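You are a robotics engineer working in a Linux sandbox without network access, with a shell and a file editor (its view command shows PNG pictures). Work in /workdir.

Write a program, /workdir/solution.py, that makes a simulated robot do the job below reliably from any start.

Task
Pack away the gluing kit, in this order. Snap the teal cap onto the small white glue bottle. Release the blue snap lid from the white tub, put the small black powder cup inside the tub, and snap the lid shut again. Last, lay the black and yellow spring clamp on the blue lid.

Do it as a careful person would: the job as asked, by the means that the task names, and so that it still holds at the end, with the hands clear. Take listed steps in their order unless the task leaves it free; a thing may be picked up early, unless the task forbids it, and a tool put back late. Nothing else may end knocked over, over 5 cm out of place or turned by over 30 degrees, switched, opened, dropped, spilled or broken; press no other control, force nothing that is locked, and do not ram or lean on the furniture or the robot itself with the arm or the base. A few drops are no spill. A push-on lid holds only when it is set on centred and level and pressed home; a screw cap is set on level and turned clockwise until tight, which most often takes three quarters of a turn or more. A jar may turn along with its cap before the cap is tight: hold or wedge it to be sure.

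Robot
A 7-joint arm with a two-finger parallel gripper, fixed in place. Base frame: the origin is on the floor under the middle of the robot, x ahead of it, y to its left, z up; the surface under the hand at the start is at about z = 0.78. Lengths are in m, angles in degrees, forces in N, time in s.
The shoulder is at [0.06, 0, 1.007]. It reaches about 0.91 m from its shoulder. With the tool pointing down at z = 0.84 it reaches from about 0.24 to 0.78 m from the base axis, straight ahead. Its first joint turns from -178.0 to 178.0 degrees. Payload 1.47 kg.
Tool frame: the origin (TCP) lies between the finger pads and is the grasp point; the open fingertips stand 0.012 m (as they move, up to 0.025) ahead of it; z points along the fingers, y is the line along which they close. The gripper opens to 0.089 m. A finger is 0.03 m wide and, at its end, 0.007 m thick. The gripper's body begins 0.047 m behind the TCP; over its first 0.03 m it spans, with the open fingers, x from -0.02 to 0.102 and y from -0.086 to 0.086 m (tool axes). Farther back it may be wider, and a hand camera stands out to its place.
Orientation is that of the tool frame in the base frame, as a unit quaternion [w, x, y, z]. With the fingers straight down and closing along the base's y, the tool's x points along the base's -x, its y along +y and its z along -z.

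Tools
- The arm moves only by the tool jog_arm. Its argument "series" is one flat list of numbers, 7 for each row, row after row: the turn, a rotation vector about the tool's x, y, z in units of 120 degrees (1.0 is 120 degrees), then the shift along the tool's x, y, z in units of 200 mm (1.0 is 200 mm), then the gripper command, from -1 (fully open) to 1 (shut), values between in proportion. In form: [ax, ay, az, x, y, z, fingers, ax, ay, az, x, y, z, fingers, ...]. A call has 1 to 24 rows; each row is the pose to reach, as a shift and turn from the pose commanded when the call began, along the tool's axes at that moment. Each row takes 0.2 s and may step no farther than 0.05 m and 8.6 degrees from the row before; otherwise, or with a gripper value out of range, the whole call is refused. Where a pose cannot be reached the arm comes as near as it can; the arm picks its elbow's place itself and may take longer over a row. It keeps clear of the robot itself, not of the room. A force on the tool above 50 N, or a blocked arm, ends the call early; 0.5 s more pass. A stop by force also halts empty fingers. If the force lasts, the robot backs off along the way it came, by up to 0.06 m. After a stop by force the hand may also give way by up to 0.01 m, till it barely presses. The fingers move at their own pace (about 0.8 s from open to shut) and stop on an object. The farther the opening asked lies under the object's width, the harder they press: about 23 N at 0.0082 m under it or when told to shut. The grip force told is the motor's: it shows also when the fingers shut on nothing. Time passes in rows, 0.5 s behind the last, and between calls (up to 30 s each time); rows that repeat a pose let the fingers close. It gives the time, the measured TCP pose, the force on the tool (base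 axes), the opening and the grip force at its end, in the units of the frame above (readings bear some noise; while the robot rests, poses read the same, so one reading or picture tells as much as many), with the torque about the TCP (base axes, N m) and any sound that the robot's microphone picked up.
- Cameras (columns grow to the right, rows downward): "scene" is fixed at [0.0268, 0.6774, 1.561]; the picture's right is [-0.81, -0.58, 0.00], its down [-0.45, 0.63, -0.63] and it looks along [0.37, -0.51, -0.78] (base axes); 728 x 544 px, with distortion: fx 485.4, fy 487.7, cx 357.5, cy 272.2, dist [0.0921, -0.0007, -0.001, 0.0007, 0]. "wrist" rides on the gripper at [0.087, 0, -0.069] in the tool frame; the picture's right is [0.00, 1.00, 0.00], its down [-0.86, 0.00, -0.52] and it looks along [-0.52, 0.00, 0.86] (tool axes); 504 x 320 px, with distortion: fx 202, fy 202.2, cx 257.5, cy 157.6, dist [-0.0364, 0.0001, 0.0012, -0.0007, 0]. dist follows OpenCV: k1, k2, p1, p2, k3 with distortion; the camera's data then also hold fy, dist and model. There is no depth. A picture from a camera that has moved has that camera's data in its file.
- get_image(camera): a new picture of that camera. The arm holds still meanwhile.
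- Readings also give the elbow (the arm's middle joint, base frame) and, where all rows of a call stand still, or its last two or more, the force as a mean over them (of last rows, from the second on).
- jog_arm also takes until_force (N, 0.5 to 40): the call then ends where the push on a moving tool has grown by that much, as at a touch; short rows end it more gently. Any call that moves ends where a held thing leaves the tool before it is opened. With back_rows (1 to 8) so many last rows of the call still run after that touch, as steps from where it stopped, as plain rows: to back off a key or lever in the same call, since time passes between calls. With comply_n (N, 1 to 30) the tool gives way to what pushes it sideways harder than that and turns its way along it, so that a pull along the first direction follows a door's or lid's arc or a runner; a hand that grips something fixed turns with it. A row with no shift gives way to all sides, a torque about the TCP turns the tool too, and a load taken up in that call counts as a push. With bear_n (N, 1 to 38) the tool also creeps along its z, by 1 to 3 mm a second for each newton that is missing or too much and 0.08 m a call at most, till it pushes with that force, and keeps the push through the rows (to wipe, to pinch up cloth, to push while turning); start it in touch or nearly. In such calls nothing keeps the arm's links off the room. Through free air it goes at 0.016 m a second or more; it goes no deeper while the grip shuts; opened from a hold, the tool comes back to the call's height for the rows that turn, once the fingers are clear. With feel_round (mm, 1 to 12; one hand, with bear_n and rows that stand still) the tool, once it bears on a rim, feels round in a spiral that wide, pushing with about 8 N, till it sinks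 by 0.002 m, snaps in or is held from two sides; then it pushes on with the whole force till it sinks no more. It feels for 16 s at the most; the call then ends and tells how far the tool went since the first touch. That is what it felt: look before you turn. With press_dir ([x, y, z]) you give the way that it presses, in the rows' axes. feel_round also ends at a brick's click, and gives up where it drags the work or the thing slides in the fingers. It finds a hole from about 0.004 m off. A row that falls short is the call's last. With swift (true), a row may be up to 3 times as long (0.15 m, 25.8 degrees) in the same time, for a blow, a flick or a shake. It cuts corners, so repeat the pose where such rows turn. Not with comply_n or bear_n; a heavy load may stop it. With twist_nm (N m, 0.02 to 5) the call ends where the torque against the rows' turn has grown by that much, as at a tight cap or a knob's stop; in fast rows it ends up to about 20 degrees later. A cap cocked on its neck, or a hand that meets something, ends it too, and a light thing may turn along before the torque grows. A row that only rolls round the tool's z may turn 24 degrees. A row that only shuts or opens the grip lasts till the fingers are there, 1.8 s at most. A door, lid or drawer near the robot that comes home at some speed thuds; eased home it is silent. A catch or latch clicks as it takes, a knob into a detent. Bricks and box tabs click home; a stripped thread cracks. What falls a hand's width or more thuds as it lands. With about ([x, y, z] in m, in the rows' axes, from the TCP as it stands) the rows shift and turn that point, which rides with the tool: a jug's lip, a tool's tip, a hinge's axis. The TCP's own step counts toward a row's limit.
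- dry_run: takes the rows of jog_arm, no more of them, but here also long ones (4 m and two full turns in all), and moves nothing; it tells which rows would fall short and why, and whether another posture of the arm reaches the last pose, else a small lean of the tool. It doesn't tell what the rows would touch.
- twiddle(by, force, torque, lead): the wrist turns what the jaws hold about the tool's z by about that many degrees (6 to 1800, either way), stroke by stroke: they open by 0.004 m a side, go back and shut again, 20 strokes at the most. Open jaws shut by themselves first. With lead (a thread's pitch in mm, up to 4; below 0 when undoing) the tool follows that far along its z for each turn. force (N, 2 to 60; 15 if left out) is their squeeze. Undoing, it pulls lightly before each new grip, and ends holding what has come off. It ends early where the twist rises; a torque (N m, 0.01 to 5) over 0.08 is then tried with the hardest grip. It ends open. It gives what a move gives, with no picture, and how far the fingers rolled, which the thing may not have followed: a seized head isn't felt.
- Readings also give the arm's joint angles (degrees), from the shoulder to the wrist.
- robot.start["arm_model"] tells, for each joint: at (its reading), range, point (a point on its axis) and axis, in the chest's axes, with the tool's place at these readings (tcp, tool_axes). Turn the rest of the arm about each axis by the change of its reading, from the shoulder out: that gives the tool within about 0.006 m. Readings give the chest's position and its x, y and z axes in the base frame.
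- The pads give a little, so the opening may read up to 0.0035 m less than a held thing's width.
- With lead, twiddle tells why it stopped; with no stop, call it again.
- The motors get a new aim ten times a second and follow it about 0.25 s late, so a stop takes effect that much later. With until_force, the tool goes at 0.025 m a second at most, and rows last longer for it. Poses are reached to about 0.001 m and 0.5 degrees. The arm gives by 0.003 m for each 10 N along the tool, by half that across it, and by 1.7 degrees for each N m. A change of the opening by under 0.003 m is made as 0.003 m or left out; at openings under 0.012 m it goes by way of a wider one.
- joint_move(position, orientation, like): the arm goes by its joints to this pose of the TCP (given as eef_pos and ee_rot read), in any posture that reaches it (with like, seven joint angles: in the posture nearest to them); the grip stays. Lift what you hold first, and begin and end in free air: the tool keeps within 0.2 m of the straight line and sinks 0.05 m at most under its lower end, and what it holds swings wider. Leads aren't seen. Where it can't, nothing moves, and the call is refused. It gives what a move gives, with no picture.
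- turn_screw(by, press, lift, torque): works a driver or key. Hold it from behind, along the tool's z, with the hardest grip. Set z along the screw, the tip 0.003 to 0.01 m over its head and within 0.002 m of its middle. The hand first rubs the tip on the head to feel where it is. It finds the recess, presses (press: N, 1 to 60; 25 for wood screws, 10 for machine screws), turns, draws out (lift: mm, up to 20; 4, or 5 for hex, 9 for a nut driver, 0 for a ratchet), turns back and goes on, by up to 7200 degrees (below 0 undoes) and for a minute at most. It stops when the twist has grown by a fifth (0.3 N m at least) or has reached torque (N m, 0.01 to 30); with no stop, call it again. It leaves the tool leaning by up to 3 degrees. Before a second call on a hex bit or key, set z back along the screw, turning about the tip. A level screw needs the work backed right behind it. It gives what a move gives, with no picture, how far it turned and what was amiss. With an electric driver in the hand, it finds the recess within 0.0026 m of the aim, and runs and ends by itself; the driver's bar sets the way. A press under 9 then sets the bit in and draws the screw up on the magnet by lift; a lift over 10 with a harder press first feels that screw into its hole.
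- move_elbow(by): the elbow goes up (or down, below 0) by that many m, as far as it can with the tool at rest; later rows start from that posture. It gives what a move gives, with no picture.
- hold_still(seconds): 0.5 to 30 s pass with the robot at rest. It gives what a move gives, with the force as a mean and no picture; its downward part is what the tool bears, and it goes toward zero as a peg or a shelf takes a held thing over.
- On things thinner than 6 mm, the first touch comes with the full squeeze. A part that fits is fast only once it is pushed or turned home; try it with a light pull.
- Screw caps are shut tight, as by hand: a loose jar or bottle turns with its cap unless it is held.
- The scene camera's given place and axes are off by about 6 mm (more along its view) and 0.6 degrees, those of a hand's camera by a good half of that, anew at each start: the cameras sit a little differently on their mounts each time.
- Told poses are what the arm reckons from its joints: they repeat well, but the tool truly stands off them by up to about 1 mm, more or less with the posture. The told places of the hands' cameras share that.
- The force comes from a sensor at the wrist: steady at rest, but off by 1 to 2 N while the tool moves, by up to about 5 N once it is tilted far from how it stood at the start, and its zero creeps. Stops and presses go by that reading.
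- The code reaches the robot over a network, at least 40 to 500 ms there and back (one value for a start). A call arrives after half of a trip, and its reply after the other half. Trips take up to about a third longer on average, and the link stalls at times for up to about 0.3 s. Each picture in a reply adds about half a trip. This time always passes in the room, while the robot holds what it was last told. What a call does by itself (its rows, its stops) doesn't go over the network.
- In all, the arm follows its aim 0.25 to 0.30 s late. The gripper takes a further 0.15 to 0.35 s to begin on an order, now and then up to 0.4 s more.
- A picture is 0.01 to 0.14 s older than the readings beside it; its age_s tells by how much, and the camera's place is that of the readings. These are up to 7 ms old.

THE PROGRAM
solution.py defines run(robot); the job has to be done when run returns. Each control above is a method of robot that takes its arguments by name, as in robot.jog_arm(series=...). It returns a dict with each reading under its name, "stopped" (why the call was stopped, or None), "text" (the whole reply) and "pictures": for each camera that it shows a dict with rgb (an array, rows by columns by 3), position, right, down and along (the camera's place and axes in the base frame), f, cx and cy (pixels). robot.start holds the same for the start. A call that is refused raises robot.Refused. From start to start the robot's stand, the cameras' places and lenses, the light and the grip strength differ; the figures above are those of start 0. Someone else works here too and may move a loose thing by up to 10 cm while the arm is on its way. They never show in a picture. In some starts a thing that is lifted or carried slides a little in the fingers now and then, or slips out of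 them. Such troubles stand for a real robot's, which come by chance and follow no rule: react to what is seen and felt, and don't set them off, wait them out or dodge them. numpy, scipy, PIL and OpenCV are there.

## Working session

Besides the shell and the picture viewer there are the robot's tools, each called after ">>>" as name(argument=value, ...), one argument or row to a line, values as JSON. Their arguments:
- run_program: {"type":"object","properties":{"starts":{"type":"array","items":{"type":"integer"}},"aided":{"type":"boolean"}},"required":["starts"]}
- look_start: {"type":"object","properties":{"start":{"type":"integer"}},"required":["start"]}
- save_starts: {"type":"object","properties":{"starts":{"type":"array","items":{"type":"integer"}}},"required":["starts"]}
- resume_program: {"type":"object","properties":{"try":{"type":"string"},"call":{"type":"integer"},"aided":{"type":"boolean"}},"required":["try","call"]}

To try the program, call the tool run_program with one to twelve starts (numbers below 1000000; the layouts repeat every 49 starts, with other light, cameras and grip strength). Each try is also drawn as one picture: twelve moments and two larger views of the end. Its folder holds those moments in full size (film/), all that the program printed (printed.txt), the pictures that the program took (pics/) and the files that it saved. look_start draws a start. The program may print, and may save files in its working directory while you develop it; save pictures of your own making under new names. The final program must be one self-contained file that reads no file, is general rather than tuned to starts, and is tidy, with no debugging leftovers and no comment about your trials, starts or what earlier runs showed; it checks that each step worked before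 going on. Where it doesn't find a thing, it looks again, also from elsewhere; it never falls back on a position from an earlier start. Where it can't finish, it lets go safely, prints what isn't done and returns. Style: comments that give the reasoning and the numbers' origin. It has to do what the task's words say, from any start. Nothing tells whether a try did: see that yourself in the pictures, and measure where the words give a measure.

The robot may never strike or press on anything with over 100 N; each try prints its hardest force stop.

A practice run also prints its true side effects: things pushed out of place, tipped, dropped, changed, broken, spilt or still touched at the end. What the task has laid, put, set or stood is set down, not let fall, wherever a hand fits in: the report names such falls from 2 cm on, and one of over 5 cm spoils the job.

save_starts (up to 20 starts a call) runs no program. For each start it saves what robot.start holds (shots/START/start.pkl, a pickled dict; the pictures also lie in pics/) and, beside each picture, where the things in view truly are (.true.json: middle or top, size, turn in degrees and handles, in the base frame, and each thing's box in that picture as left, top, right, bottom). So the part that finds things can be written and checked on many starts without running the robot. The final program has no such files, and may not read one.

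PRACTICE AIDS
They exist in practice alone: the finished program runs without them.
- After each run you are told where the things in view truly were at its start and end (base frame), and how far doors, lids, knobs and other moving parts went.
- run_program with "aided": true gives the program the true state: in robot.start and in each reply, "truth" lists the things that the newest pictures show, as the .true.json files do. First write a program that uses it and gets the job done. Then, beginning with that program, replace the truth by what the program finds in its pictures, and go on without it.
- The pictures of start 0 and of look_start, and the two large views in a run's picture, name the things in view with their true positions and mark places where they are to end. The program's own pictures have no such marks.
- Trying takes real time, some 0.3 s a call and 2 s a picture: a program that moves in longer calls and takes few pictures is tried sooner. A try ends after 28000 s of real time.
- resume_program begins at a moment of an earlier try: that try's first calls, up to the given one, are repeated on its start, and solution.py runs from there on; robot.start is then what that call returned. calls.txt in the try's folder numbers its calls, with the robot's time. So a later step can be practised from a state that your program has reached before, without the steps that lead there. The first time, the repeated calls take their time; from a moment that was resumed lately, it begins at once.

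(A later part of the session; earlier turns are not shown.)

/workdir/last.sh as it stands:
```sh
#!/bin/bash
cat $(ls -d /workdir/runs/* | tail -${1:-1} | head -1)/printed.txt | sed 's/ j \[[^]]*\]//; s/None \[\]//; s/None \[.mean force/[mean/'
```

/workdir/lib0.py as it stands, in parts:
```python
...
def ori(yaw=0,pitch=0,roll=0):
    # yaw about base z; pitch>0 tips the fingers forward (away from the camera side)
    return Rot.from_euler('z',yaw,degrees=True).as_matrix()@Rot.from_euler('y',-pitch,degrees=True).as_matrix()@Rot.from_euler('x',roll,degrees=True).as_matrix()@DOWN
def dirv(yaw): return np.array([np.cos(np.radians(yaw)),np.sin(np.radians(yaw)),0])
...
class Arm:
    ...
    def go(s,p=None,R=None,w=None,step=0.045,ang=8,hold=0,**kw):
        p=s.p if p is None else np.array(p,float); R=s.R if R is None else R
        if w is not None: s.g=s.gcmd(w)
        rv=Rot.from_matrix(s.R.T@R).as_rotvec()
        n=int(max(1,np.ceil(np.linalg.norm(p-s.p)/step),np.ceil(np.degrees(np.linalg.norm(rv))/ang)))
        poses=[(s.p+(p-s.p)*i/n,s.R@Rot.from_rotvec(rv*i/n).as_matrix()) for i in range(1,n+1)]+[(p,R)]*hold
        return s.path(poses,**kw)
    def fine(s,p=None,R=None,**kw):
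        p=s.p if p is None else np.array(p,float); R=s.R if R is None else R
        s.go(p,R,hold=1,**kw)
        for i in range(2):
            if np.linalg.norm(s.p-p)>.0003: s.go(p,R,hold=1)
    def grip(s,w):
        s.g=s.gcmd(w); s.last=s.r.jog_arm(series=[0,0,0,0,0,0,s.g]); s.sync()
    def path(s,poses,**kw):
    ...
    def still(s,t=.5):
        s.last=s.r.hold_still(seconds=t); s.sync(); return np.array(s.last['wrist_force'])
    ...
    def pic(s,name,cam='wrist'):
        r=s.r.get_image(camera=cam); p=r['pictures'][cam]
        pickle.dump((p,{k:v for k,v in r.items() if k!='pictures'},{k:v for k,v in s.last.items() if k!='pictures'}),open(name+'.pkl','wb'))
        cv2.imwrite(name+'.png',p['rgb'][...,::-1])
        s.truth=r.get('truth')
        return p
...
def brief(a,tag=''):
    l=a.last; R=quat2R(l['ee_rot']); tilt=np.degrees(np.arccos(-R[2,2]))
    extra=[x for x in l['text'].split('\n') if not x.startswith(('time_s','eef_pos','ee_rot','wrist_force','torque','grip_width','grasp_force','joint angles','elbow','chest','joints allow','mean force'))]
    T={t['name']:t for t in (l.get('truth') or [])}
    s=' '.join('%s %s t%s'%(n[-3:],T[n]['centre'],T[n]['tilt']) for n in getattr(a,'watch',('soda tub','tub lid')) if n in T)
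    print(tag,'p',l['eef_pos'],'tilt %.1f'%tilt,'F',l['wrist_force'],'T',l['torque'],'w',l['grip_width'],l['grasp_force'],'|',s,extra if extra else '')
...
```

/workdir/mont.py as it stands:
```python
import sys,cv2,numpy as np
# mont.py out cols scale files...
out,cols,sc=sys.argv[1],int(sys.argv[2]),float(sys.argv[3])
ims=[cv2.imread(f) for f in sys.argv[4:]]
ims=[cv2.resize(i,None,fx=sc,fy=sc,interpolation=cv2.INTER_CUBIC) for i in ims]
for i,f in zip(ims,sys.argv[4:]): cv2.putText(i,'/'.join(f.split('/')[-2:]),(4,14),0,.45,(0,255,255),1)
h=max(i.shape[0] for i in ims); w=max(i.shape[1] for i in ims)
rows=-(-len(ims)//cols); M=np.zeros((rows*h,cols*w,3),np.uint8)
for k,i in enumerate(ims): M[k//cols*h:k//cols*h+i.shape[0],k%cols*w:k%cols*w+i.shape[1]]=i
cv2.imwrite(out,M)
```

```bash
cd /workdir; ./last.sh | sed 's/the force on the tool changed.*//'; d=$(ls -d runs/* | tail -1); python3 mont.py pics/a.png 4 1 $d/[ab]?.png
```

```text
 p [0.4364, 0.2128, 0.826] tilt 72.9 F [0.2, 0.1, 6.9] T [0.07, -0.19, 0.06] w 0.0779 27.3 | tub [0.439, 0.229, 0.815] t0 lid [0.438, 0.225, 0.852] t5 cup [0.544, 0.333, 0.796] t0 amp [0.285, 0.495, 0.792] t2 ['heard: pop']
open p [0.4366, 0.2126, 0.826] tilt 72.9 F [0.4, 0.3, 0.4] T [-0.12, 0.0, 0.09] w 0.0888 0.0 | tub [0.439, 0.228, 0.815] t0 lid [0.439, 0.225, 0.852] t5 cup [0.544, 0.333, 0.796] t0 amp [0.285, 0.495, 0.792] t2 
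 p [0.43, 0.1828, 0.8239] tilt 72.3 F [0.2, 0.3, 0.3] T [-0.13, 0.0, 0.06] w 0.0888 0.1 | tub [0.439, 0.228, 0.815] t0 lid [0.439, 0.226, 0.852] t5 cup [0.544, 0.333, 0.796] t0 amp [0.285, 0.495, 0.792] t2 
 p [0.4223, 0.1337, 0.8339] tilt 72.2 F [0.2, 0.5, 0.4] T [-0.14, 0.01, 0.05] w 0.0888 0.1 | tub [0.439, 0.228, 0.815] t0 lid [0.439, 0.226, 0.852] t5 cup [0.544, 0.333, 0.796] t0 amp [0.285, 0.495, 0.792] t2 
--  t 35.7 p [0.4393, 0.2259, 0.9518] q [0.0, 0.383, 0.924, 0.003] F [0.2, 0.2, -0.1] T [-0.03, 0.02, 0.0] w 0.0888 0.0 
down p [0.4606, 0.2038, 0.856] tilt 0.3 F [-0.2, 0.0, 0.1] T [0.02, -0.04, -0.01] w 0.0888 0.0 | tub [0.439, 0.228, 0.815] t0 lid [0.439, 0.226, 0.852] t5 cup [0.544, 0.333, 0.796] t0 amp [0.285, 0.495, 0.792] t2 
grip p [0.4607, 0.2041, 0.8563] tilt 0.3 F [-0.3, -0.1, 2.5] T [0.04, 0.03, -0.01] w 0.0853 27.7 | tub [0.439, 0.228, 0.815] t0 lid [0.439, 0.226, 0.852] t5 cup [0.544, 0.333, 0.796] t0 amp [0.285, 0.495, 0.792] t2 
lift p [0.4609, 0.2033, 0.8815] tilt 0.4 F [0.0, 0.1, 0.0] T [-0.01, -0.01, -0.02] w 0.0853 27.8 | tub [0.441, 0.23, 0.815] t0 lid [0.439, 0.225, 0.877] t5 cup [0.544, 0.333, 0.796] t0 amp [0.285, 0.495, 0.792] t2 
set p [0.5702, 0.1443, 0.7944] tilt 0.3 F [-0.3, -0.1, 0.8] T [-0.06, 0.0, -0.01] w 0.0853 27.7 | tub [0.441, 0.23, 0.815] t0 lid [0.548, 0.166, 0.79] t5 cup [0.544, 0.333, 0.796] t0 amp [0.285, 0.495, 0.792] t2 ["stopped in row 5: 
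 p [0.5704, 0.1436, 0.8848] tilt 0.4 F [-0.5, -0.1, 0.1] T [0.02, -0.06, 0.0] w 0.0888 0.1 | tub [0.441, 0.23, 0.815] t0 lid [0.548, 0.168, 0.785] t0 cup [0.544, 0.333, 0.796] t0 amp [0.285, 0.495, 0.792] t2 
in p [0.5439, 0.3328, 0.8249] tilt 0.3 F [-0.3, 0.0, 0.3] T [0.01, -0.05, -0.01] w 0.0244 0.1 | tub [0.441, 0.23, 0.815] t0 lid [0.548, 0.168, 0.785] t0 cup [0.544, 0.333, 0.796] t0 amp [0.285, 0.495, 0.792] t2 
spread p [0.5439, 0.3329, 0.8253] tilt 0.3 F [-0.4, -0.1, 0.4] T [-0.01, -0.04, -0.02] w 0.0611 0.0 | tub [0.441, 0.23, 0.815] t0 lid [0.548, 0.168, 0.785] t0 cup [0.542, 0.334, 0.796] t0 amp [0.285, 0.495, 0.792] t2 
up p [0.5439, 0.3328, 0.9004] tilt 0.5 F [-0.2, 0.0, 0.0] T [-0.02, -0.03, -0.01] w 0.0596 0.1 | tub [0.441, 0.23, 0.815] t0 lid [0.548, 0.168, 0.785] t0 cup [0.547, 0.327, 0.796] t0 amp [0.285, 0.495, 0.792] t2 
cup down p [0.4406, 0.2301, 0.87] tilt 0.2 F [0.1, 0.1, 0.6] T [0.02, -0.03, -0.02] w 0.0596 0.1 | tub [0.441, 0.23, 0.815] t0 lid [0.548, 0.168, 0.785] t0 cup [0.547, 0.327, 0.796] t0 amp [0.285, 0.495, 0.792] t2 ["stopped in row 9: 
 p [0.4405, 0.23, 0.8701] tilt 0.3 F [-0.4, 0.3, -0.1] T [-0.03, -0.05, -0.01] w 0.0252 0.0 | tub [0.441, 0.23, 0.815] t0 lid [0.548, 0.168, 0.785] t0 cup [0.547, 0.327, 0.796] t0 amp [0.285, 0.495, 0.792] t2 
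 p [0.4406, 0.2305, 0.951] tilt 0.5 F [-0.3, -0.1, 0.2] T [0.03, -0.03, -0.01] w 0.0252 0.1 | tub [0.441, 0.23, 0.815] t0 lid [0.548, 0.168, 0.785] t0 cup [0.547, 0.327, 0.796] t0 amp [0.285, 0.495, 0.792] t2 
table p [0.5695, 0.1451, 0.7944] tilt 0.4 F [-0.2, 0.0, 0.0] T [0.0, -0.03, -0.01] w 0.0888 0.0 | tub [0.441, 0.23, 0.815] t0 lid [0.548, 0.168, 0.785] t0 cup [0.547, 0.327, 0.796] t0 amp [0.285, 0.495, 0.792] t2 
grip p [0.5705, 0.1458, 0.7976] tilt 0.4 F [0.2, 0.1, 1.9] T [-0.02, -0.06, 0.0] w 0.0844 27.8 | tub [0.441, 0.23, 0.815] t0 lid [0.548, 0.168, 0.785] t0 cup [0.547, 0.327, 0.796] t0 amp [0.285, 0.495, 0.792] t2 
 p [0.5696, 0.1452, 0.8818] tilt 0.5 F [0.0, 0.2, -0.1] T [-0.02, -0.01, -0.02] w 0.0844 27.6 | tub [0.441, 0.23, 0.815] t0 lid [0.547, 0.168, 0.869] t0 cup [0.547, 0.327, 0.796] t0 amp [0.285, 0.495, 0.792] t2 
lid down p [0.4631, 0.2075, 0.8621] tilt 0.1 F [-0.5, -0.1, 0.5] T [0.01, -0.08, -0.01] w 0.0844 27.2 | tub [0.441, 0.23, 0.815] t0 lid [0.441, 0.23, 0.85] t0 cup [0.547, 0.327, 0.796] t0 amp [0.285, 0.495, 0.792] t2 ["stopped in row 7: 
 p [0.4636, 0.2074, 0.9024] tilt 0.3 F [-0.3, 0.3, 0.4] T [-0.03, -0.07, -0.02] w 0.0888 0.0 | tub [0.441, 0.23, 0.815] t0 lid [0.441, 0.23, 0.849] t0 cup [0.547, 0.327, 0.796] t0 amp [0.285, 0.495, 0.792] t2 
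touch p [0.442, 0.2297, 0.8784] tilt 0.3 F [-0.4, 0.0, 0.5] T [-0.01, -0.07, -0.02] w 0.0 21.5 | tub [0.441, 0.23, 0.815] t0 lid [0.441, 0.23, 0.849] t0 cup [0.547, 0.327, 0.796] t0 amp [0.285, 0.495, 0.792] t2 ["stopped in row 6: 
bear p [0.4419, 0.2302, 0.8782] tilt 0.1 F [-0.4, 0.4, 3.9] T [-0.01, -0.09, -0.02] w 0.0 22.2 | tub [0.441, 0.23, 0.815] t0 lid [0.441, 0.231, 0.849] t0 cup [0.547, 0.327, 0.796] t0 amp [0.285, 0.495, 0.792] t2 
bear p [0.4421, 0.2303, 0.8779] tilt 0.2 F [-1.1, -1.5, 9.2] T [-0.06, -0.03, -0.01] w 0.0 22.0 | tub [0.441, 0.23, 0.815] t0 lid [0.441, 0.231, 0.849] t0 cup [0.547, 0.327, 0.796] t0 amp [0.285, 0.495, 0.792] t2 
bear p [0.4424, 0.2305, 0.8777] tilt 0.2 F [-2.8, -2.7, 14.9] T [-0.08, 0.01, -0.01] w 0.0 21.7 | tub [0.441, 0.231, 0.815] t0 lid [0.441, 0.231, 0.849] t0 cup [0.547, 0.327, 0.796] t0 amp [0.285, 0.495, 0.792] t2 
bear p [0.4425, 0.2307, 0.8766] tilt 0.3 F [-4.7, -2.9, 20.3] T [-0.1, 0.03, -0.02] w 0.0 22.1 | tub [0.442, 0.231, 0.815] t0 lid [0.442, 0.231, 0.848] t0 cup [0.547, 0.327, 0.796] t0 amp [0.285, 0.495, 0.792] t2 ['heard: snap']
 p [0.4413, 0.2301, 0.9164] tilt 0.2 F [-0.1, 0.2, -0.1] T [-0.01, -0.02, -0.02] w 0.0 22.4 | tub [0.44, 0.23, 0.815] t0 lid [0.44, 0.23, 0.848] t0 cup [0.547, 0.327, 0.796] t0 amp [0.285, 0.495, 0.792] t2 
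```

View /workdir/pics/a.png

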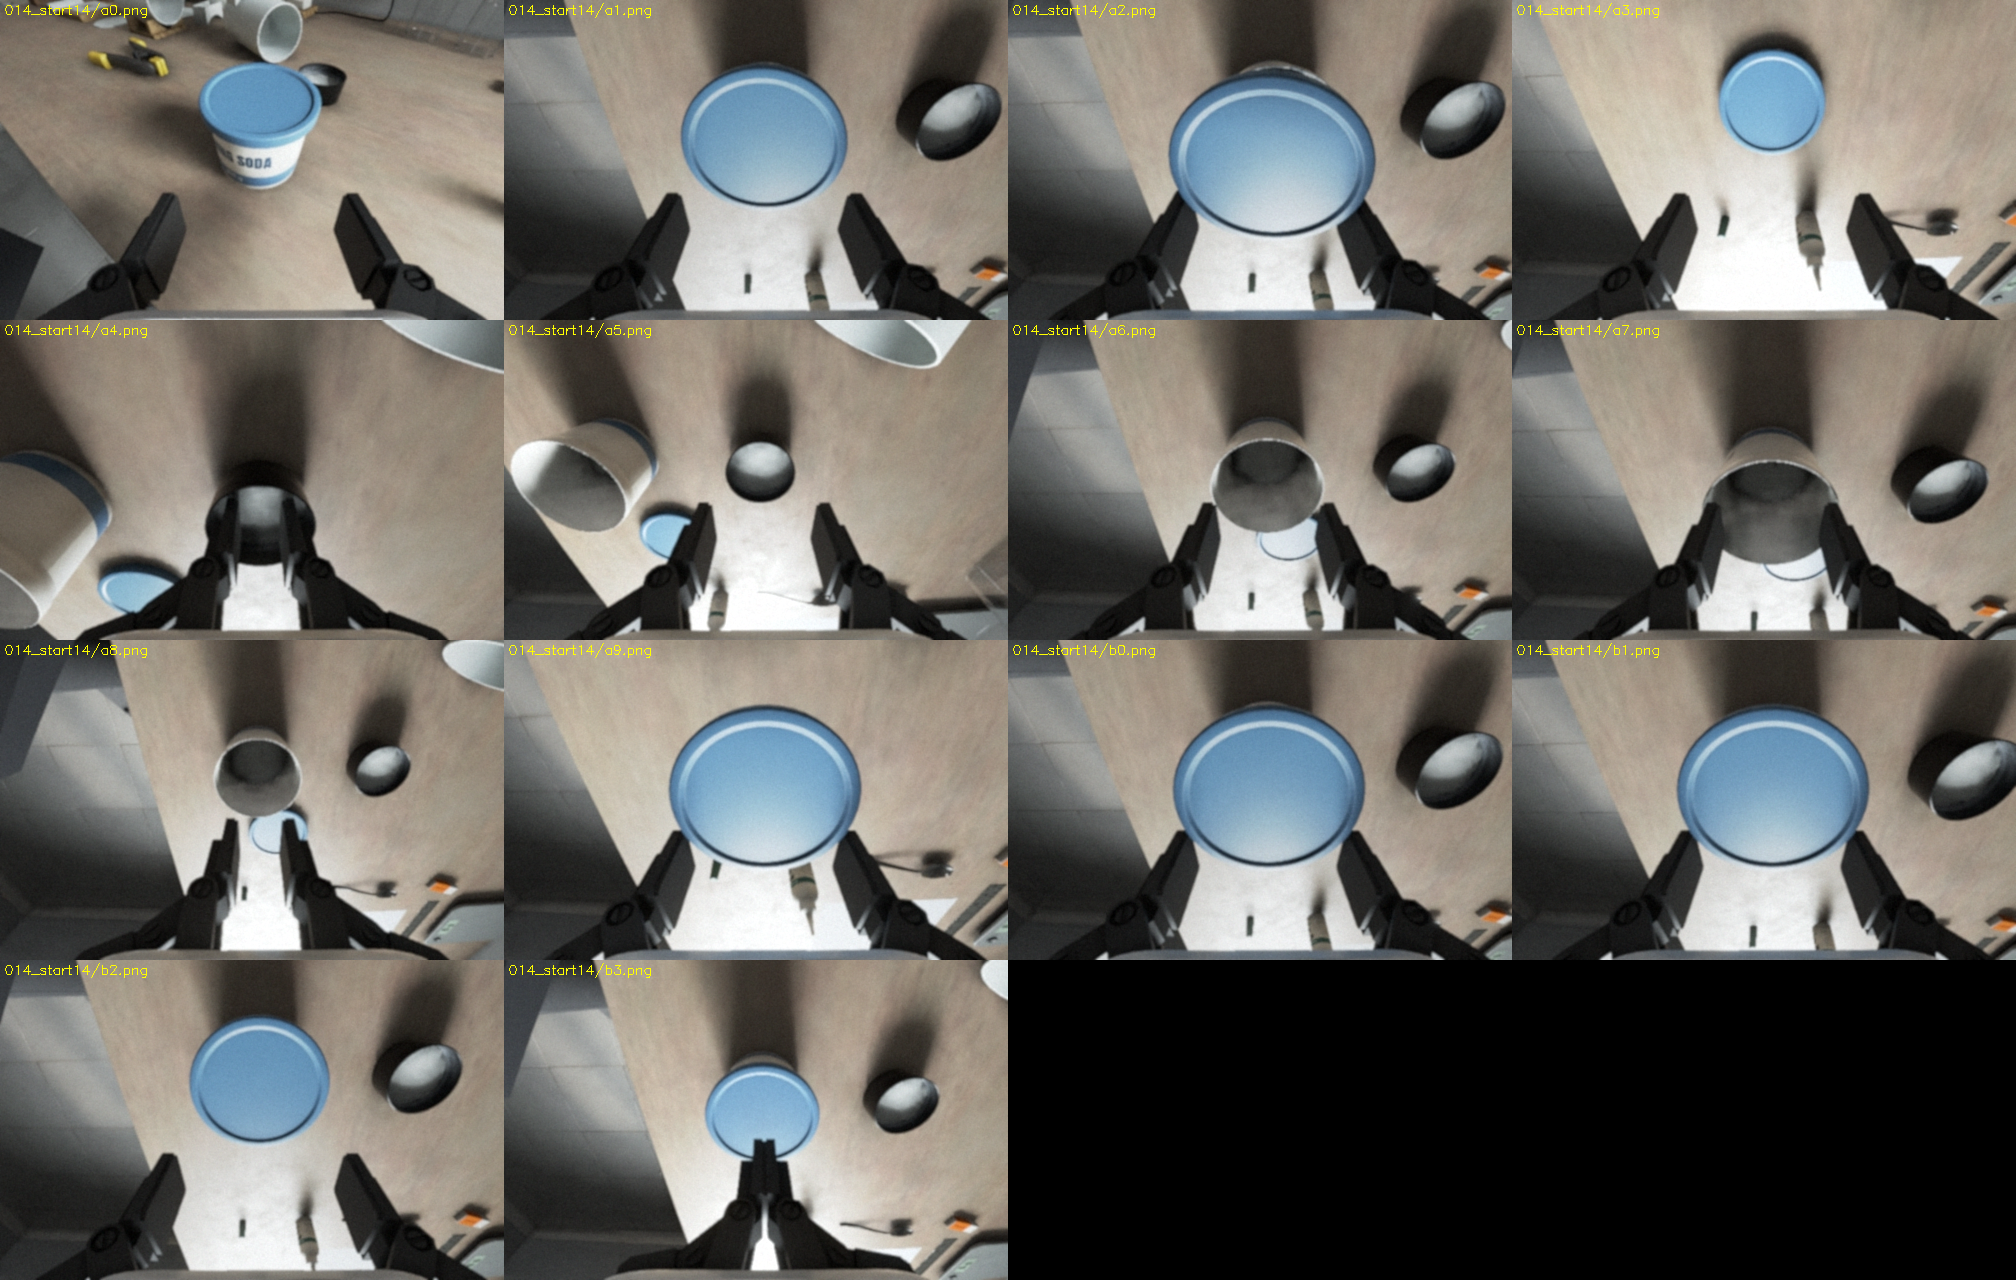

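```bash
cd /workdir; cat runs/014_start14/calls.txt | sed -n 40,62p; cat lib0.py > solution.py; cat >> solution.py <<'E'
def run(robot):
    a=Arm(robot); a.watch=('small powder cup',)
    brief(a)
    for w in (.03,.034,.038,.042,.046,.05,.054):
        a.grip(w); a.pic('w%d'%(w*1000)); brief(a,'spread')
    a.pic('s','scene')
E
```

```text
40 48.9 s jog_arm
41 50.0 s jog_arm
42 50.1 s get_image
43 51.7 s jog_arm
44 52.8 s jog_arm
45 52.9 s get_image
46 54.3 s jog_arm
47 55.7 s jog_arm
48 55.7 s get_image
49 57.3 s jog_arm
50 58.3 s jog_arm
51 59.3 s jog_arm
52 59.3 s get_image
53 61.8 s jog_arm
54 61.8 s get_image
55 63.4 s jog_arm
56 64.8 s jog_arm
57 64.9 s get_image
58 66.5 s jog_arm
59 68.6 s jog_arm
60 70.0 s jog_arm
61 71.7 s jog_arm
62 72.7 s jog_arm
```

>>> resume_program(
  try="014_start14",
  call=47,
  aided=true,
)

```text
start 14: the program ran to its end; ended at 64 s after 15 calls; force stops 0; side effects: none; picture: runs/015_start14/film.png
truly, at the start (base frame, m): instant glue bottle middle [0.679, 0.099, 0.823], turned -45.0 degrees; soda tub middle [0.438, 0.226, 0.815], turned -45.0 degrees; small powder cup middle [0.544, 0.333, 0.796], turned -45.0 degrees; spring clamp middle [0.285, 0.495, 0.792], turned -45.0 degrees; tub lid middle [0.438, 0.226, 0.848], turned -45.0 degrees; glue cap middle [0.608, 0.029, 0.794], turned -45.0 degrees
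truly, at the end (base frame, m): instant glue bottle middle [0.679, 0.099, 0.823], turned -45.0 degrees; soda tub middle [0.441, 0.23, 0.815], turned -49.0 degrees; small powder cup middle [0.547, 0.327, 0.796], turned -47.0 degrees; spring clamp middle [0.285, 0.495, 0.792], turned -45.0 degrees; tub lid middle [0.548, 0.168, 0.785], turned -53.0 degrees; pipe lamp body middle [0.494, 0.508, 0.836], turned -69.0 degrees; teaspoon middle [0.774, 0.188, 0.787], turned 37.0 degrees; glue cap middle [0.608, 0.029, 0.794], turned -45.0 degrees; eraser middle [0.884, 0.304, 0.786], turned 25.0 degrees; glass jar middle [0.894, 0.541, 0.837], turned -45.0 degrees; bracket box middle [0.399, 0.725, 0.8], turned -37.0 degrees; marked pipe middle [0.276, 0.672, 0.848], turned -45.0 degrees; glass jar middle [0.961, 0.453, 0.837], turned -45.0 degrees
truly, parts that move: test lamp switch turns from -12 (shut) to 12 (open) degrees: -12 at the start, -12 to -12 on the way, -12 at the end
 p [0.5439, 0.333, 0.9005] tilt 0.5 F [-0.2, 0.0, 0.0] T [-0.02, -0.03, -0.01] w 0.0596 0.1 | cup [0.547, 0.327, 0.796] t0 
spread p [0.5438, 0.3331, 0.9005] tilt 0.0 F [-0.4, -0.1, 0.1] T [0.01, -0.06, -0.01] w 0.0296 0.0 | cup [0.547, 0.327, 0.796] t0 
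spread p [0.5438, 0.3331, 0.9004] tilt 0.0 F [-0.1, 0.0, 0.0] T [0.0, -0.02, -0.01] w 0.0336 0.1 | cup [0.547, 0.327, 0.796] t0 
spread p [0.5438, 0.3331, 0.9005] tilt 0.0 F [-0.4, 0.0, 0.0] T [-0.01, -0.06, 0.0] w 0.0376 0.1 | cup [0.547, 0.327, 0.796] t0 
spread p [0.5438, 0.3331, 0.9004] tilt 0.0 F [-0.4, 0.0, 0.0] T [0.0, -0.06, -0.01] w 0.0416 0.0 | cup [0.547, 0.327, 0.796] t0 
spread p [0.5438, 0.3331, 0.9004] tilt 0.0 F [-0.3, -0.2, -0.1] T [0.02, -0.04, -0.01] w 0.0456 0.0 | cup [0.547, 0.327, 0.796] t0 
spread p [0.5438, 0.3331, 0.9005] tilt 0.0 F [-0.3, -0.1, -0.1] T [0.02, -0.05, 0.0] w 0.0496 0.1 | cup [0.547, 0.327, 0.796] t0 
spread p [0.5438, 0.3331, 0.9005] tilt 0.0 F [-0.4, 0.0, 0.0] T [0.01, -0.06, -0.01] w 0.0536 0.1 | cup [0.547, 0.327, 0.796] t0
```

```bash
cd /workdir; d=$(ls -d runs/* | tail -1); python3 - <<E
import cv2,glob,numpy as np
ims=[cv2.resize(cv2.imread(f)[110:290,160:360],None,fx=2.4,fy=2.4,interpolation=cv2.INTER_CUBIC) for f in sorted(glob.glob('$d/w*.png'))]
ims=[(255*(i/255.)**.55).astype(np.uint8) for i in ims]; ims.append(ims[0]*0)
cv2.imwrite('pics/a.png',np.vstack([np.hstack(ims[:4]),np.hstack(ims[4:])]))
E
```

```text
(no output)
```

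View /workdir/pics/a.png

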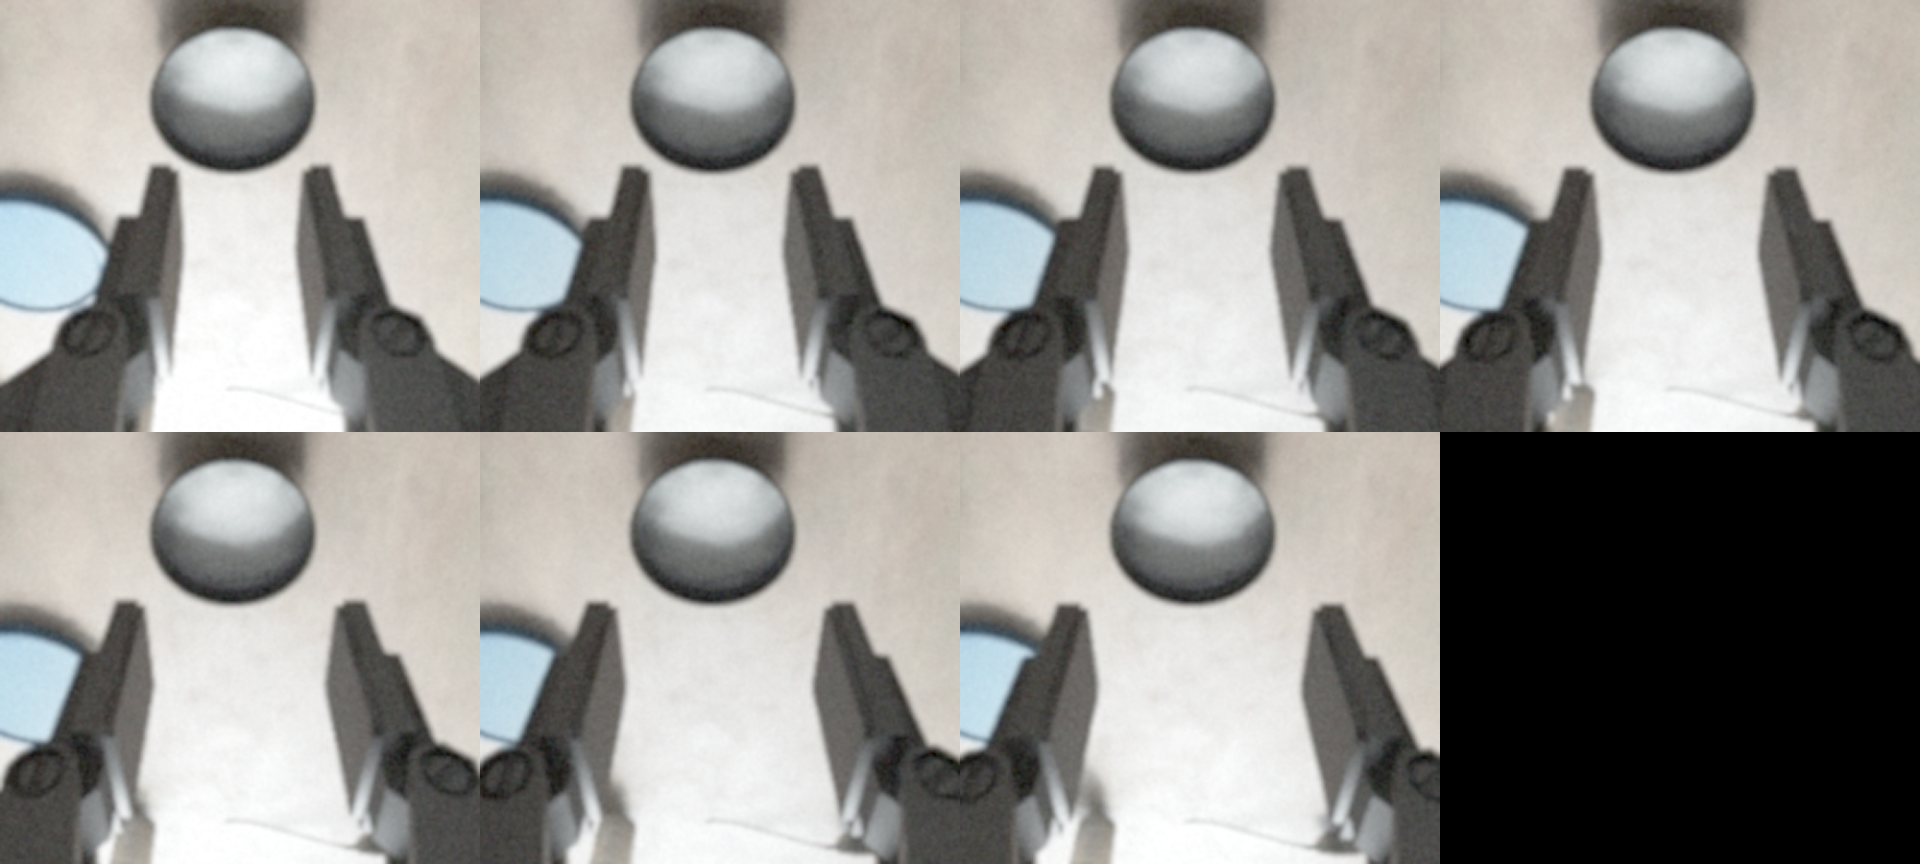

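>>> resume_program(
  try="014_start14",
  call=44,
  aided=true,
)

```text
start 14: the program ran to its end; ended at 62 s after 15 calls; force stops 0; side effects: soda cup is still touched; picture: runs/016_start14/film.png
truly, at the start (base frame, m): instant glue bottle middle [0.679, 0.099, 0.823], turned -45.0 degrees; soda tub middle [0.438, 0.226, 0.815], turned -45.0 degrees; small powder cup middle [0.544, 0.333, 0.796], turned -45.0 degrees; spring clamp middle [0.285, 0.495, 0.792], turned -45.0 degrees; tub lid middle [0.438, 0.226, 0.848], turned -45.0 degrees; glue cap middle [0.608, 0.029, 0.794], turned -45.0 degrees
truly, at the end (base frame, m): instant glue bottle middle [0.679, 0.099, 0.823], turned -45.0 degrees; soda tub middle [0.441, 0.23, 0.815], turned -49.0 degrees; small powder cup middle [0.544, 0.333, 0.801], turned -45.0 degrees; tub lid middle [0.548, 0.168, 0.785], turned -53.0 degrees; pipe lamp body middle [0.494, 0.508, 0.836], turned -69.0 degrees; teaspoon middle [0.774, 0.188, 0.787], turned 37.0 degrees; glue cap middle [0.608, 0.029, 0.794], turned -45.0 degrees; eraser middle [0.884, 0.304, 0.786], turned 25.0 degrees; bracket box middle [0.399, 0.725, 0.8], turned -37.0 degrees; marked pipe middle [0.276, 0.672, 0.848], turned -45.0 degrees; pipe cradle middle [0.276, 0.672, 0.798], turned -45.0 degrees; glass jar middle [0.961, 0.453, 0.837], turned -45.0 degrees
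truly, parts that move: test lamp switch turns from -12 (shut) to 12 (open) degrees: -12 at the start, -12 to -12 on the way, -12 at the end
 p [0.5439, 0.3328, 0.825] tilt 0.3 F [-0.3, 0.0, 0.3] T [0.01, -0.05, -0.01] w 0.0244 0.1 | cup [0.544, 0.333, 0.796] t0 
spread p [0.5439, 0.3329, 0.8252] tilt 0.3 F [-0.4, 0.1, 0.5] T [-0.03, -0.06, -0.02] w 0.0288 0.1 | cup [0.544, 0.333, 0.796] t0 
spread p [0.544, 0.3328, 0.8252] tilt 0.3 F [0.1, -0.1, 0.4] T [-0.02, -0.03, -0.01] w 0.0332 0.1 | cup [0.544, 0.332, 0.796] t0 
spread p [0.5439, 0.3329, 0.825] tilt 0.3 F [-0.3, 0.0, -0.4] T [0.01, -0.03, -0.01] w 0.038 0.0 | cup [0.544, 0.333, 0.797] t1 
spread p [0.5439, 0.3328, 0.8247] tilt 0.3 F [-0.2, 0.0, -0.6] T [0.0, -0.02, -0.01] w 0.0424 0.2 | cup [0.544, 0.333, 0.797] t1 
spread p [0.544, 0.3328, 0.8255] tilt 0.3 F [-0.3, 0.1, -0.5] T [-0.01, -0.05, -0.02] w 0.0468 0.0 | cup [0.544, 0.333, 0.799] t2 
spread p [0.5439, 0.3328, 0.8252] tilt 0.3 F [-0.3, 0.2, -0.6] T [-0.03, -0.05, -0.02] w 0.0504 0.1 | cup [0.544, 0.333, 0.799] t2 
spread p [0.5439, 0.3327, 0.8249] tilt 0.3 F [-0.3, 0.1, 0.1] T [-0.02, -0.05, -0.02] w 0.0552 0.0 | cup [0.544, 0.333, 0.8] t3
```

```bash
cd /workdir; d=$(ls -d runs/* | tail -1); python3 - <<E
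import cv2,glob,numpy as np
ims=[cv2.resize(cv2.imread(f)[110:290,160:360],None,fx=2.4,fy=2.4,interpolation=cv2.INTER_CUBIC) for f in sorted(glob.glob('$d/w*.png'))]
ims=[(255*(i/255.)**.55).astype(np.uint8) for i in ims]; ims.append(ims[0]*0)
cv2.imwrite('pics/a.png',np.vstack([np.hstack(ims[:4]),np.hstack(ims[4:])]))
E
```

```text
(no output)
```

View /workdir/pics/a.png

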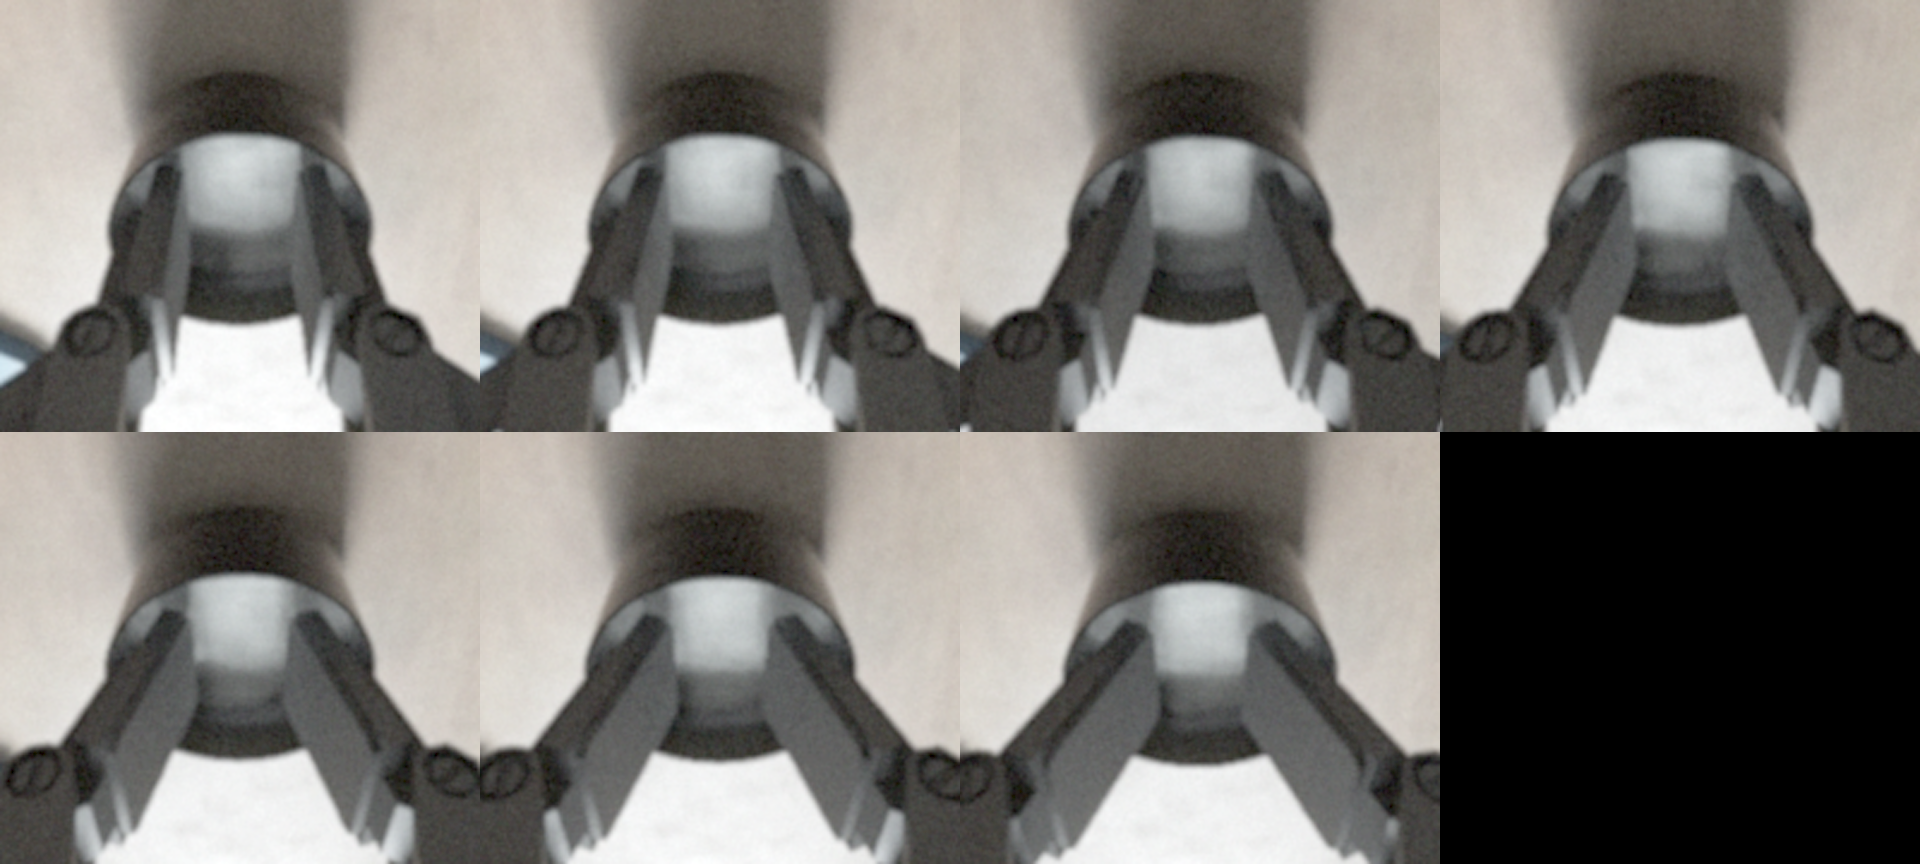

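```bash
cd /workdir; cat lib0.py > solution.py; cat >> solution.py <<'E'
def tr(a,n):
    for t in a.last['truth']:
        if t['name']==n: return np.array(t['centre'])
def run(robot):
    a=Arm(robot); a.watch=('small powder cup','soda tub'); y=-45
    a.go(a.p+Z*.08)
    for w in (.024,.032,.038,.044):
        tub=tr(a,'soda tub')*[1,1,0]
        a.go(tub+Z*.89,w=w); a.fine(tub+Z*.87,ori(y)); a.go(a.p-Z*.06,step=.004,until_force=1.5); print(w,end=' '); brief(a,'deep'); a.pic('d%d'%(w*1000)); a.go(tub+Z*.9)
    for dep,w in ((.005,.038),(.005,.044),(.009,.035),(.009,.040),(.014,.034),(.014,.040)):
        cup=tr(a,'small powder cup')*[1,1,0]
        a.go(cup+Z*.89,w=.02); a.fine(cup+Z*(.813+.0235-dep),ori(y)); a.grip(w); print(dep,w); brief(a,'  spread')
        p=a.p.copy(); a.go(p+Z*.015,step=.005); brief(a,'  up'); a.pic('u%d_%d'%(dep*1000,w*1000))
        a.path([(p+Z*.015+dirv(k*90)*.015,ori(y)) for k in range(8)]+[(p+Z*.015,ori(y))]); a.still(3); brief(a,'  shaken')
        a.go(p,step=.005); a.grip(.02); a.go(p+Z*.06)
E
```

```text
(no output)
```

>>> resume_program(
  try="014_start14",
  call=44,
  aided=true,
)

```text
start 14: the program ran to its end; ended at 188 s after 101 calls; force stops 0; side effects: none; picture: runs/017_start14/film.png
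truly, at the start (base frame, m): instant glue bottle middle [0.679, 0.099, 0.823], turned -45.0 degrees; soda tub middle [0.438, 0.226, 0.815], turned -45.0 degrees; small powder cup middle [0.544, 0.333, 0.796], turned -45.0 degrees; spring clamp middle [0.285, 0.495, 0.792], turned -45.0 degrees; tub lid middle [0.438, 0.226, 0.848], turned -45.0 degrees; glue cap middle [0.608, 0.029, 0.794], turned -45.0 degrees
truly, at the end (base frame, m): instant glue bottle middle [0.679, 0.099, 0.823], turned -45.0 degrees; soda tub middle [0.442, 0.232, 0.815], turned -49.0 degrees; small powder cup middle [0.538, 0.348, 0.796], turned -45.0 degrees; spring clamp middle [0.285, 0.495, 0.792], turned -45.0 degrees; tub lid middle [0.548, 0.168, 0.785], turned -53.0 degrees; pipe lamp body middle [0.494, 0.508, 0.836], turned -69.0 degrees; teaspoon middle [0.774, 0.188, 0.787], turned 37.0 degrees; glue cap middle [0.608, 0.029, 0.794], turned -45.0 degrees; eraser middle [0.884, 0.304, 0.786], turned 25.0 degrees; bracket box middle [0.399, 0.725, 0.8], turned -37.0 degrees; glass jar middle [0.894, 0.541, 0.837], turned -45.0 degrees; marked pipe middle [0.276, 0.672, 0.848], turned -45.0 degrees; glass jar middle [0.961, 0.453, 0.837], turned -45.0 degrees
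0.333, 0.81] t1 tub [0.442, 0.232, 0.815] t0 
0.005 0.044
  spread p [0.544, 0.3337, 0.8308] tilt 0.2 F [-0.5, 0.1, -0.4] T [-0.01, -0.06, 0.0] w 0.0443 0.0 | cup [0.544, 0.334, 0.798] t0 tub [0.442, 0.232, 0.815] t0 
  up p [0.5439, 0.3339, 0.846] tilt 0.2 F [-0.2, 0.2, -0.3] T [-0.03, -0.04, -0.02] w 0.0443 0.2 | cup [0.544, 0.334, 0.813] t0 tub [0.442, 0.232, 0.815] t0 
  shaken p [0.5436, 0.3341, 0.8455] tilt 0.2 F [-0.2, 0.0, -0.8] T [0.0, -0.05, 0.0] w 0.0443 0.0 | cup [0.543, 0.334, 0.812] t0 tub [0.442, 0.232, 0.815] t0 
0.009 0.035
  spread p [0.5439, 0.3337, 0.8275] tilt 0.5 F [-0.3, 0.2, 0.0] T [-0.03, -0.07, -0.01] w 0.0353 0.1 | cup [0.544, 0.334, 0.797] t1 tub [0.442, 0.232, 0.815] t0 
  up p [0.5435, 0.3339, 0.8425] tilt 0.5 F [-0.1, 0.2, -0.6] T [-0.03, -0.01, -0.01] w 0.0353 0.1 | cup [0.544, 0.334, 0.812] t0 tub [0.442, 0.232, 0.815] t0 
  shaken p [0.5447, 0.3339, 0.8424] tilt 0.1 F [0.0, 0.0, -0.4] T [0.0, 0.0, -0.02] w 0.0353 0.0 | cup [0.545, 0.334, 0.812] t0 tub [0.442, 0.232, 0.815] t0 
0.009 0.04
  spread p [0.5436, 0.3342, 0.827] tilt 0.3 F [0.0, 0.0, 0.2] T [0.01, -0.02, 0.0] w 0.0397 0.0 | cup [0.544, 0.334, 0.797] t1 tub [0.442, 0.232, 0.815] t0 
  up p [0.5441, 0.3345, 0.8421] tilt 0.3 F [-0.3, 0.4, -0.6] T [-0.06, -0.04, -0.02] w 0.0397 0.1 | cup [0.544, 0.334, 0.812] t1 tub [0.442, 0.232, 0.815] t0 
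  shaken p [0.5437, 0.3345, 0.8419] tilt 0.1 F [-0.2, 0.1, 0.5] T [0.0, -0.03, -0.01] w 0.0397 0.0 | cup [0.529, 0.34, 0.796] t0 tub [0.442, 0.232, 0.815] t0 
0.014 0.034
  spread p [0.5389, 0.3479, 0.8227] tilt 0.1 F [-0.5, 0.5, -0.2] T [-0.07, -0.07, -0.02] w 0.0328 0.1 | cup [0.539, 0.348, 0.796] t0 tub [0.442, 0.232, 0.815] t0 
  up p [0.5398, 0.3478, 0.8372] tilt 0.1 F [-0.3, 0.1, -0.6] T [-0.02, -0.04, -0.02] w 0.0328 0.1 | cup [0.539, 0.348, 0.811] t0 tub [0.442, 0.232, 0.815] t0 
  shaken p [0.5386, 0.3481, 0.8371] tilt 0.3 F [-0.2, 0.3, -0.3] T [-0.05, -0.02, -0.02] w 0.0328 0.0 | cup [0.538, 0.348, 0.811] t0 tub [0.442, 0.232, 0.815] t0 
0.014 0.04
  spread p [0.538, 0.3478, 0.8225] tilt 0.4 F [0.0, 0.4, -0.2] T [-0.07, -0.01, -0.02] w 0.0399 0.1 | cup [0.538, 0.348, 0.797] t1 tub [0.442, 0.232, 0.815] t0 
  up p [0.5381, 0.3486, 0.8378] tilt 0.4 F [-0.2, 0.4, -0.7] T [-0.06, -0.03, -0.02] w 0.0399 0.2 | cup [0.538, 0.349, 0.812] t1 tub [0.442, 0.232, 0.815] t0 
  shaken p [0.5383, 0.348, 0.8373] tilt 0.4 F [0.0, 0.4, -0.8] T [-0.07, 0.01, -0.01] w 0.0399 0.0 | cup [0.538, 0.348, 0.812] t1 tub [0.442, 0.232, 0.815] t0
```

```bash
cd /workdir; ./last.sh | sed 's/the force on the tool changed.*//'
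```

```text
0.024 deep p [0.4416, 0.2302, 0.8225] tilt 0.1 F [-0.5, -0.2, 0.6] T [0.03, -0.07, -0.01] w 0.0244 0.1 | cup [0.544, 0.333, 0.796] t0 tub [0.441, 0.231, 0.815] t0 ["stopped in row 15: 
0.032 deep p [0.442, 0.2318, 0.8258] tilt 0.3 F [-0.3, -0.1, 0.9] T [0.02, -0.06, -0.01] w 0.0315 0.1 | cup [0.544, 0.333, 0.796] t0 tub [0.442, 0.232, 0.815] t0 ["stopped in row 13: 
0.038 deep p [0.4431, 0.2323, 0.8282] tilt 0.0 F [-0.8, -0.1, 1.0] T [0.02, -0.09, -0.01] w 0.0372 0.0 | cup [0.544, 0.333, 0.796] t0 tub [0.443, 0.232, 0.815] t0 ["stopped in row 13: 
0.044 deep p [0.4433, 0.2327, 0.8315] tilt 0.1 F [-0.2, 0.3, 1.0] T [-0.04, -0.04, -0.02] w 0.0437 0.1 | cup [0.544, 0.333, 0.796] t0 tub [0.443, 0.232, 0.815] t0 ["stopped in row 12: 
0.005 0.038
  spread p [0.544, 0.3336, 0.8315] tilt 0.3 F [-0.2, 0.3, -0.3] T [-0.03, -0.04, -0.02] w 0.0372 0.0 | cup [0.544, 0.333, 0.797] t1 tub [0.442, 0.232, 0.815] t0 
  up p [0.544, 0.333, 0.8459] tilt 0.2 F [-0.2, 0.4, -0.7] T [-0.04, -0.02, -0.03] w 0.0372 0.0 | cup [0.544, 0.333, 0.808] t0 tub [0.442, 0.232, 0.815] t0 
  shaken p [0.5439, 0.3334, 0.847] tilt 0.2 F [-0.3, 0.2, -0.5] T [-0.03, -0.04, -0.01] w 0.0367 0.1 | cup [0.544, 0.333, 0.81] t1 tub [0.442, 0.232, 0.815] t0 
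0.005 0.044
  spread p [0.544, 0.3337, 0.8308] tilt 0.2 F [-0.5, 0.1, -0.4] T [-0.01, -0.06, 0.0] w 0.0443 0.0 | cup [0.544, 0.334, 0.798] t0 tub [0.442, 0.232, 0.815] t0 
  up p [0.5439, 0.3339, 0.846] tilt 0.2 F [-0.2, 0.2, -0.3] T [-0.03, -0.04, -0.02] w 0.0443 0.2 | cup [0.544, 0.334, 0.813] t0 tub [0.442, 0.232, 0.815] t0 
  shaken p [0.5436, 0.3341, 0.8455] tilt 0.2 F [-0.2, 0.0, -0.8] T [0.0, -0.05, 0.0] w 0.0443 0.0 | cup [0.543, 0.334, 0.812] t0 tub [0.442, 0.232, 0.815] t0 
0.009 0.035
  spread p [0.5439, 0.3337, 0.8275] tilt 0.5 F [-0.3, 0.2, 0.0] T [-0.03, -0.07, -0.01] w 0.0353 0.1 | cup [0.544, 0.334, 0.797] t1 tub [0.442, 0.232, 0.815] t0 
  up p [0.5435, 0.3339, 0.8425] tilt 0.5 F [-0.1, 0.2, -0.6] T [-0.03, -0.01, -0.01] w 0.0353 0.1 | cup [0.544, 0.334, 0.812] t0 tub [0.442, 0.232, 0.815] t0 
  shaken p [0.5447, 0.3339, 0.8424] tilt 0.1 F [0.0, 0.0, -0.4] T [0.0, 0.0, -0.02] w 0.0353 0.0 | cup [0.545, 0.334, 0.812] t0 tub [0.442, 0.232, 0.815] t0 
0.009 0.04
  spread p [0.5436, 0.3342, 0.827] tilt 0.3 F [0.0, 0.0, 0.2] T [0.01, -0.02, 0.0] w 0.0397 0.0 | cup [0.544, 0.334, 0.797] t1 tub [0.442, 0.232, 0.815] t0 
  up p [0.5441, 0.3345, 0.8421] tilt 0.3 F [-0.3, 0.4, -0.6] T [-0.06, -0.04, -0.02] w 0.0397 0.1 | cup [0.544, 0.334, 0.812] t1 tub [0.442, 0.232, 0.815] t0 
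  shaken p [0.5437, 0.3345, 0.8419] tilt 0.1 F [-0.2, 0.1, 0.5] T [0.0, -0.03, -0.01] w 0.0397 0.0 | cup [0.529, 0.34, 0.796] t0 tub [0.442, 0.232, 0.815] t0 
0.014 0.034
  spread p [0.5389, 0.3479, 0.8227] tilt 0.1 F [-0.5, 0.5, -0.2] T [-0.07, -0.07, -0.02] w 0.0328 0.1 | cup [0.539, 0.348, 0.796] t0 tub [0.442, 0.232, 0.815] t0 
  up p [0.5398, 0.3478, 0.8372] tilt 0.1 F [-0.3, 0.1, -0.6] T [-0.02, -0.04, -0.02] w 0.0328 0.1 | cup [0.539, 0.348, 0.811] t0 tub [0.442, 0.232, 0.815] t0 
  shaken p [0.5386, 0.3481, 0.8371] tilt 0.3 F [-0.2, 0.3, -0.3] T [-0.05, -0.02, -0.02] w 0.0328 0.0 | cup [0.538, 0.348, 0.811] t0 tub [0.442, 0.232, 0.815] t0 
0.014 0.04
  spread p [0.538, 0.3478, 0.8225] tilt 0.4 F [0.0, 0.4, -0.2] T [-0.07, -0.01, -0.02] w 0.0399 0.1 | cup [0.538, 0.348, 0.797] t1 tub [0.442, 0.232, 0.815] t0 
  up p [0.5381, 0.3486, 0.8378] tilt 0.4 F [-0.2, 0.4, -0.7] T [-0.06, -0.03, -0.02] w 0.0399 0.2 | cup [0.538, 0.349, 0.812] t1 tub [0.442, 0.232, 0.815] t0 
  shaken p [0.5383, 0.348, 0.8373] tilt 0.4 F [0.0, 0.4, -0.8] T [-0.07, 0.01, -0.01] w 0.0399 0.0 | cup [0.538, 0.348, 0.812] t1 tub [0.442, 0.232, 0.815] t0 
```

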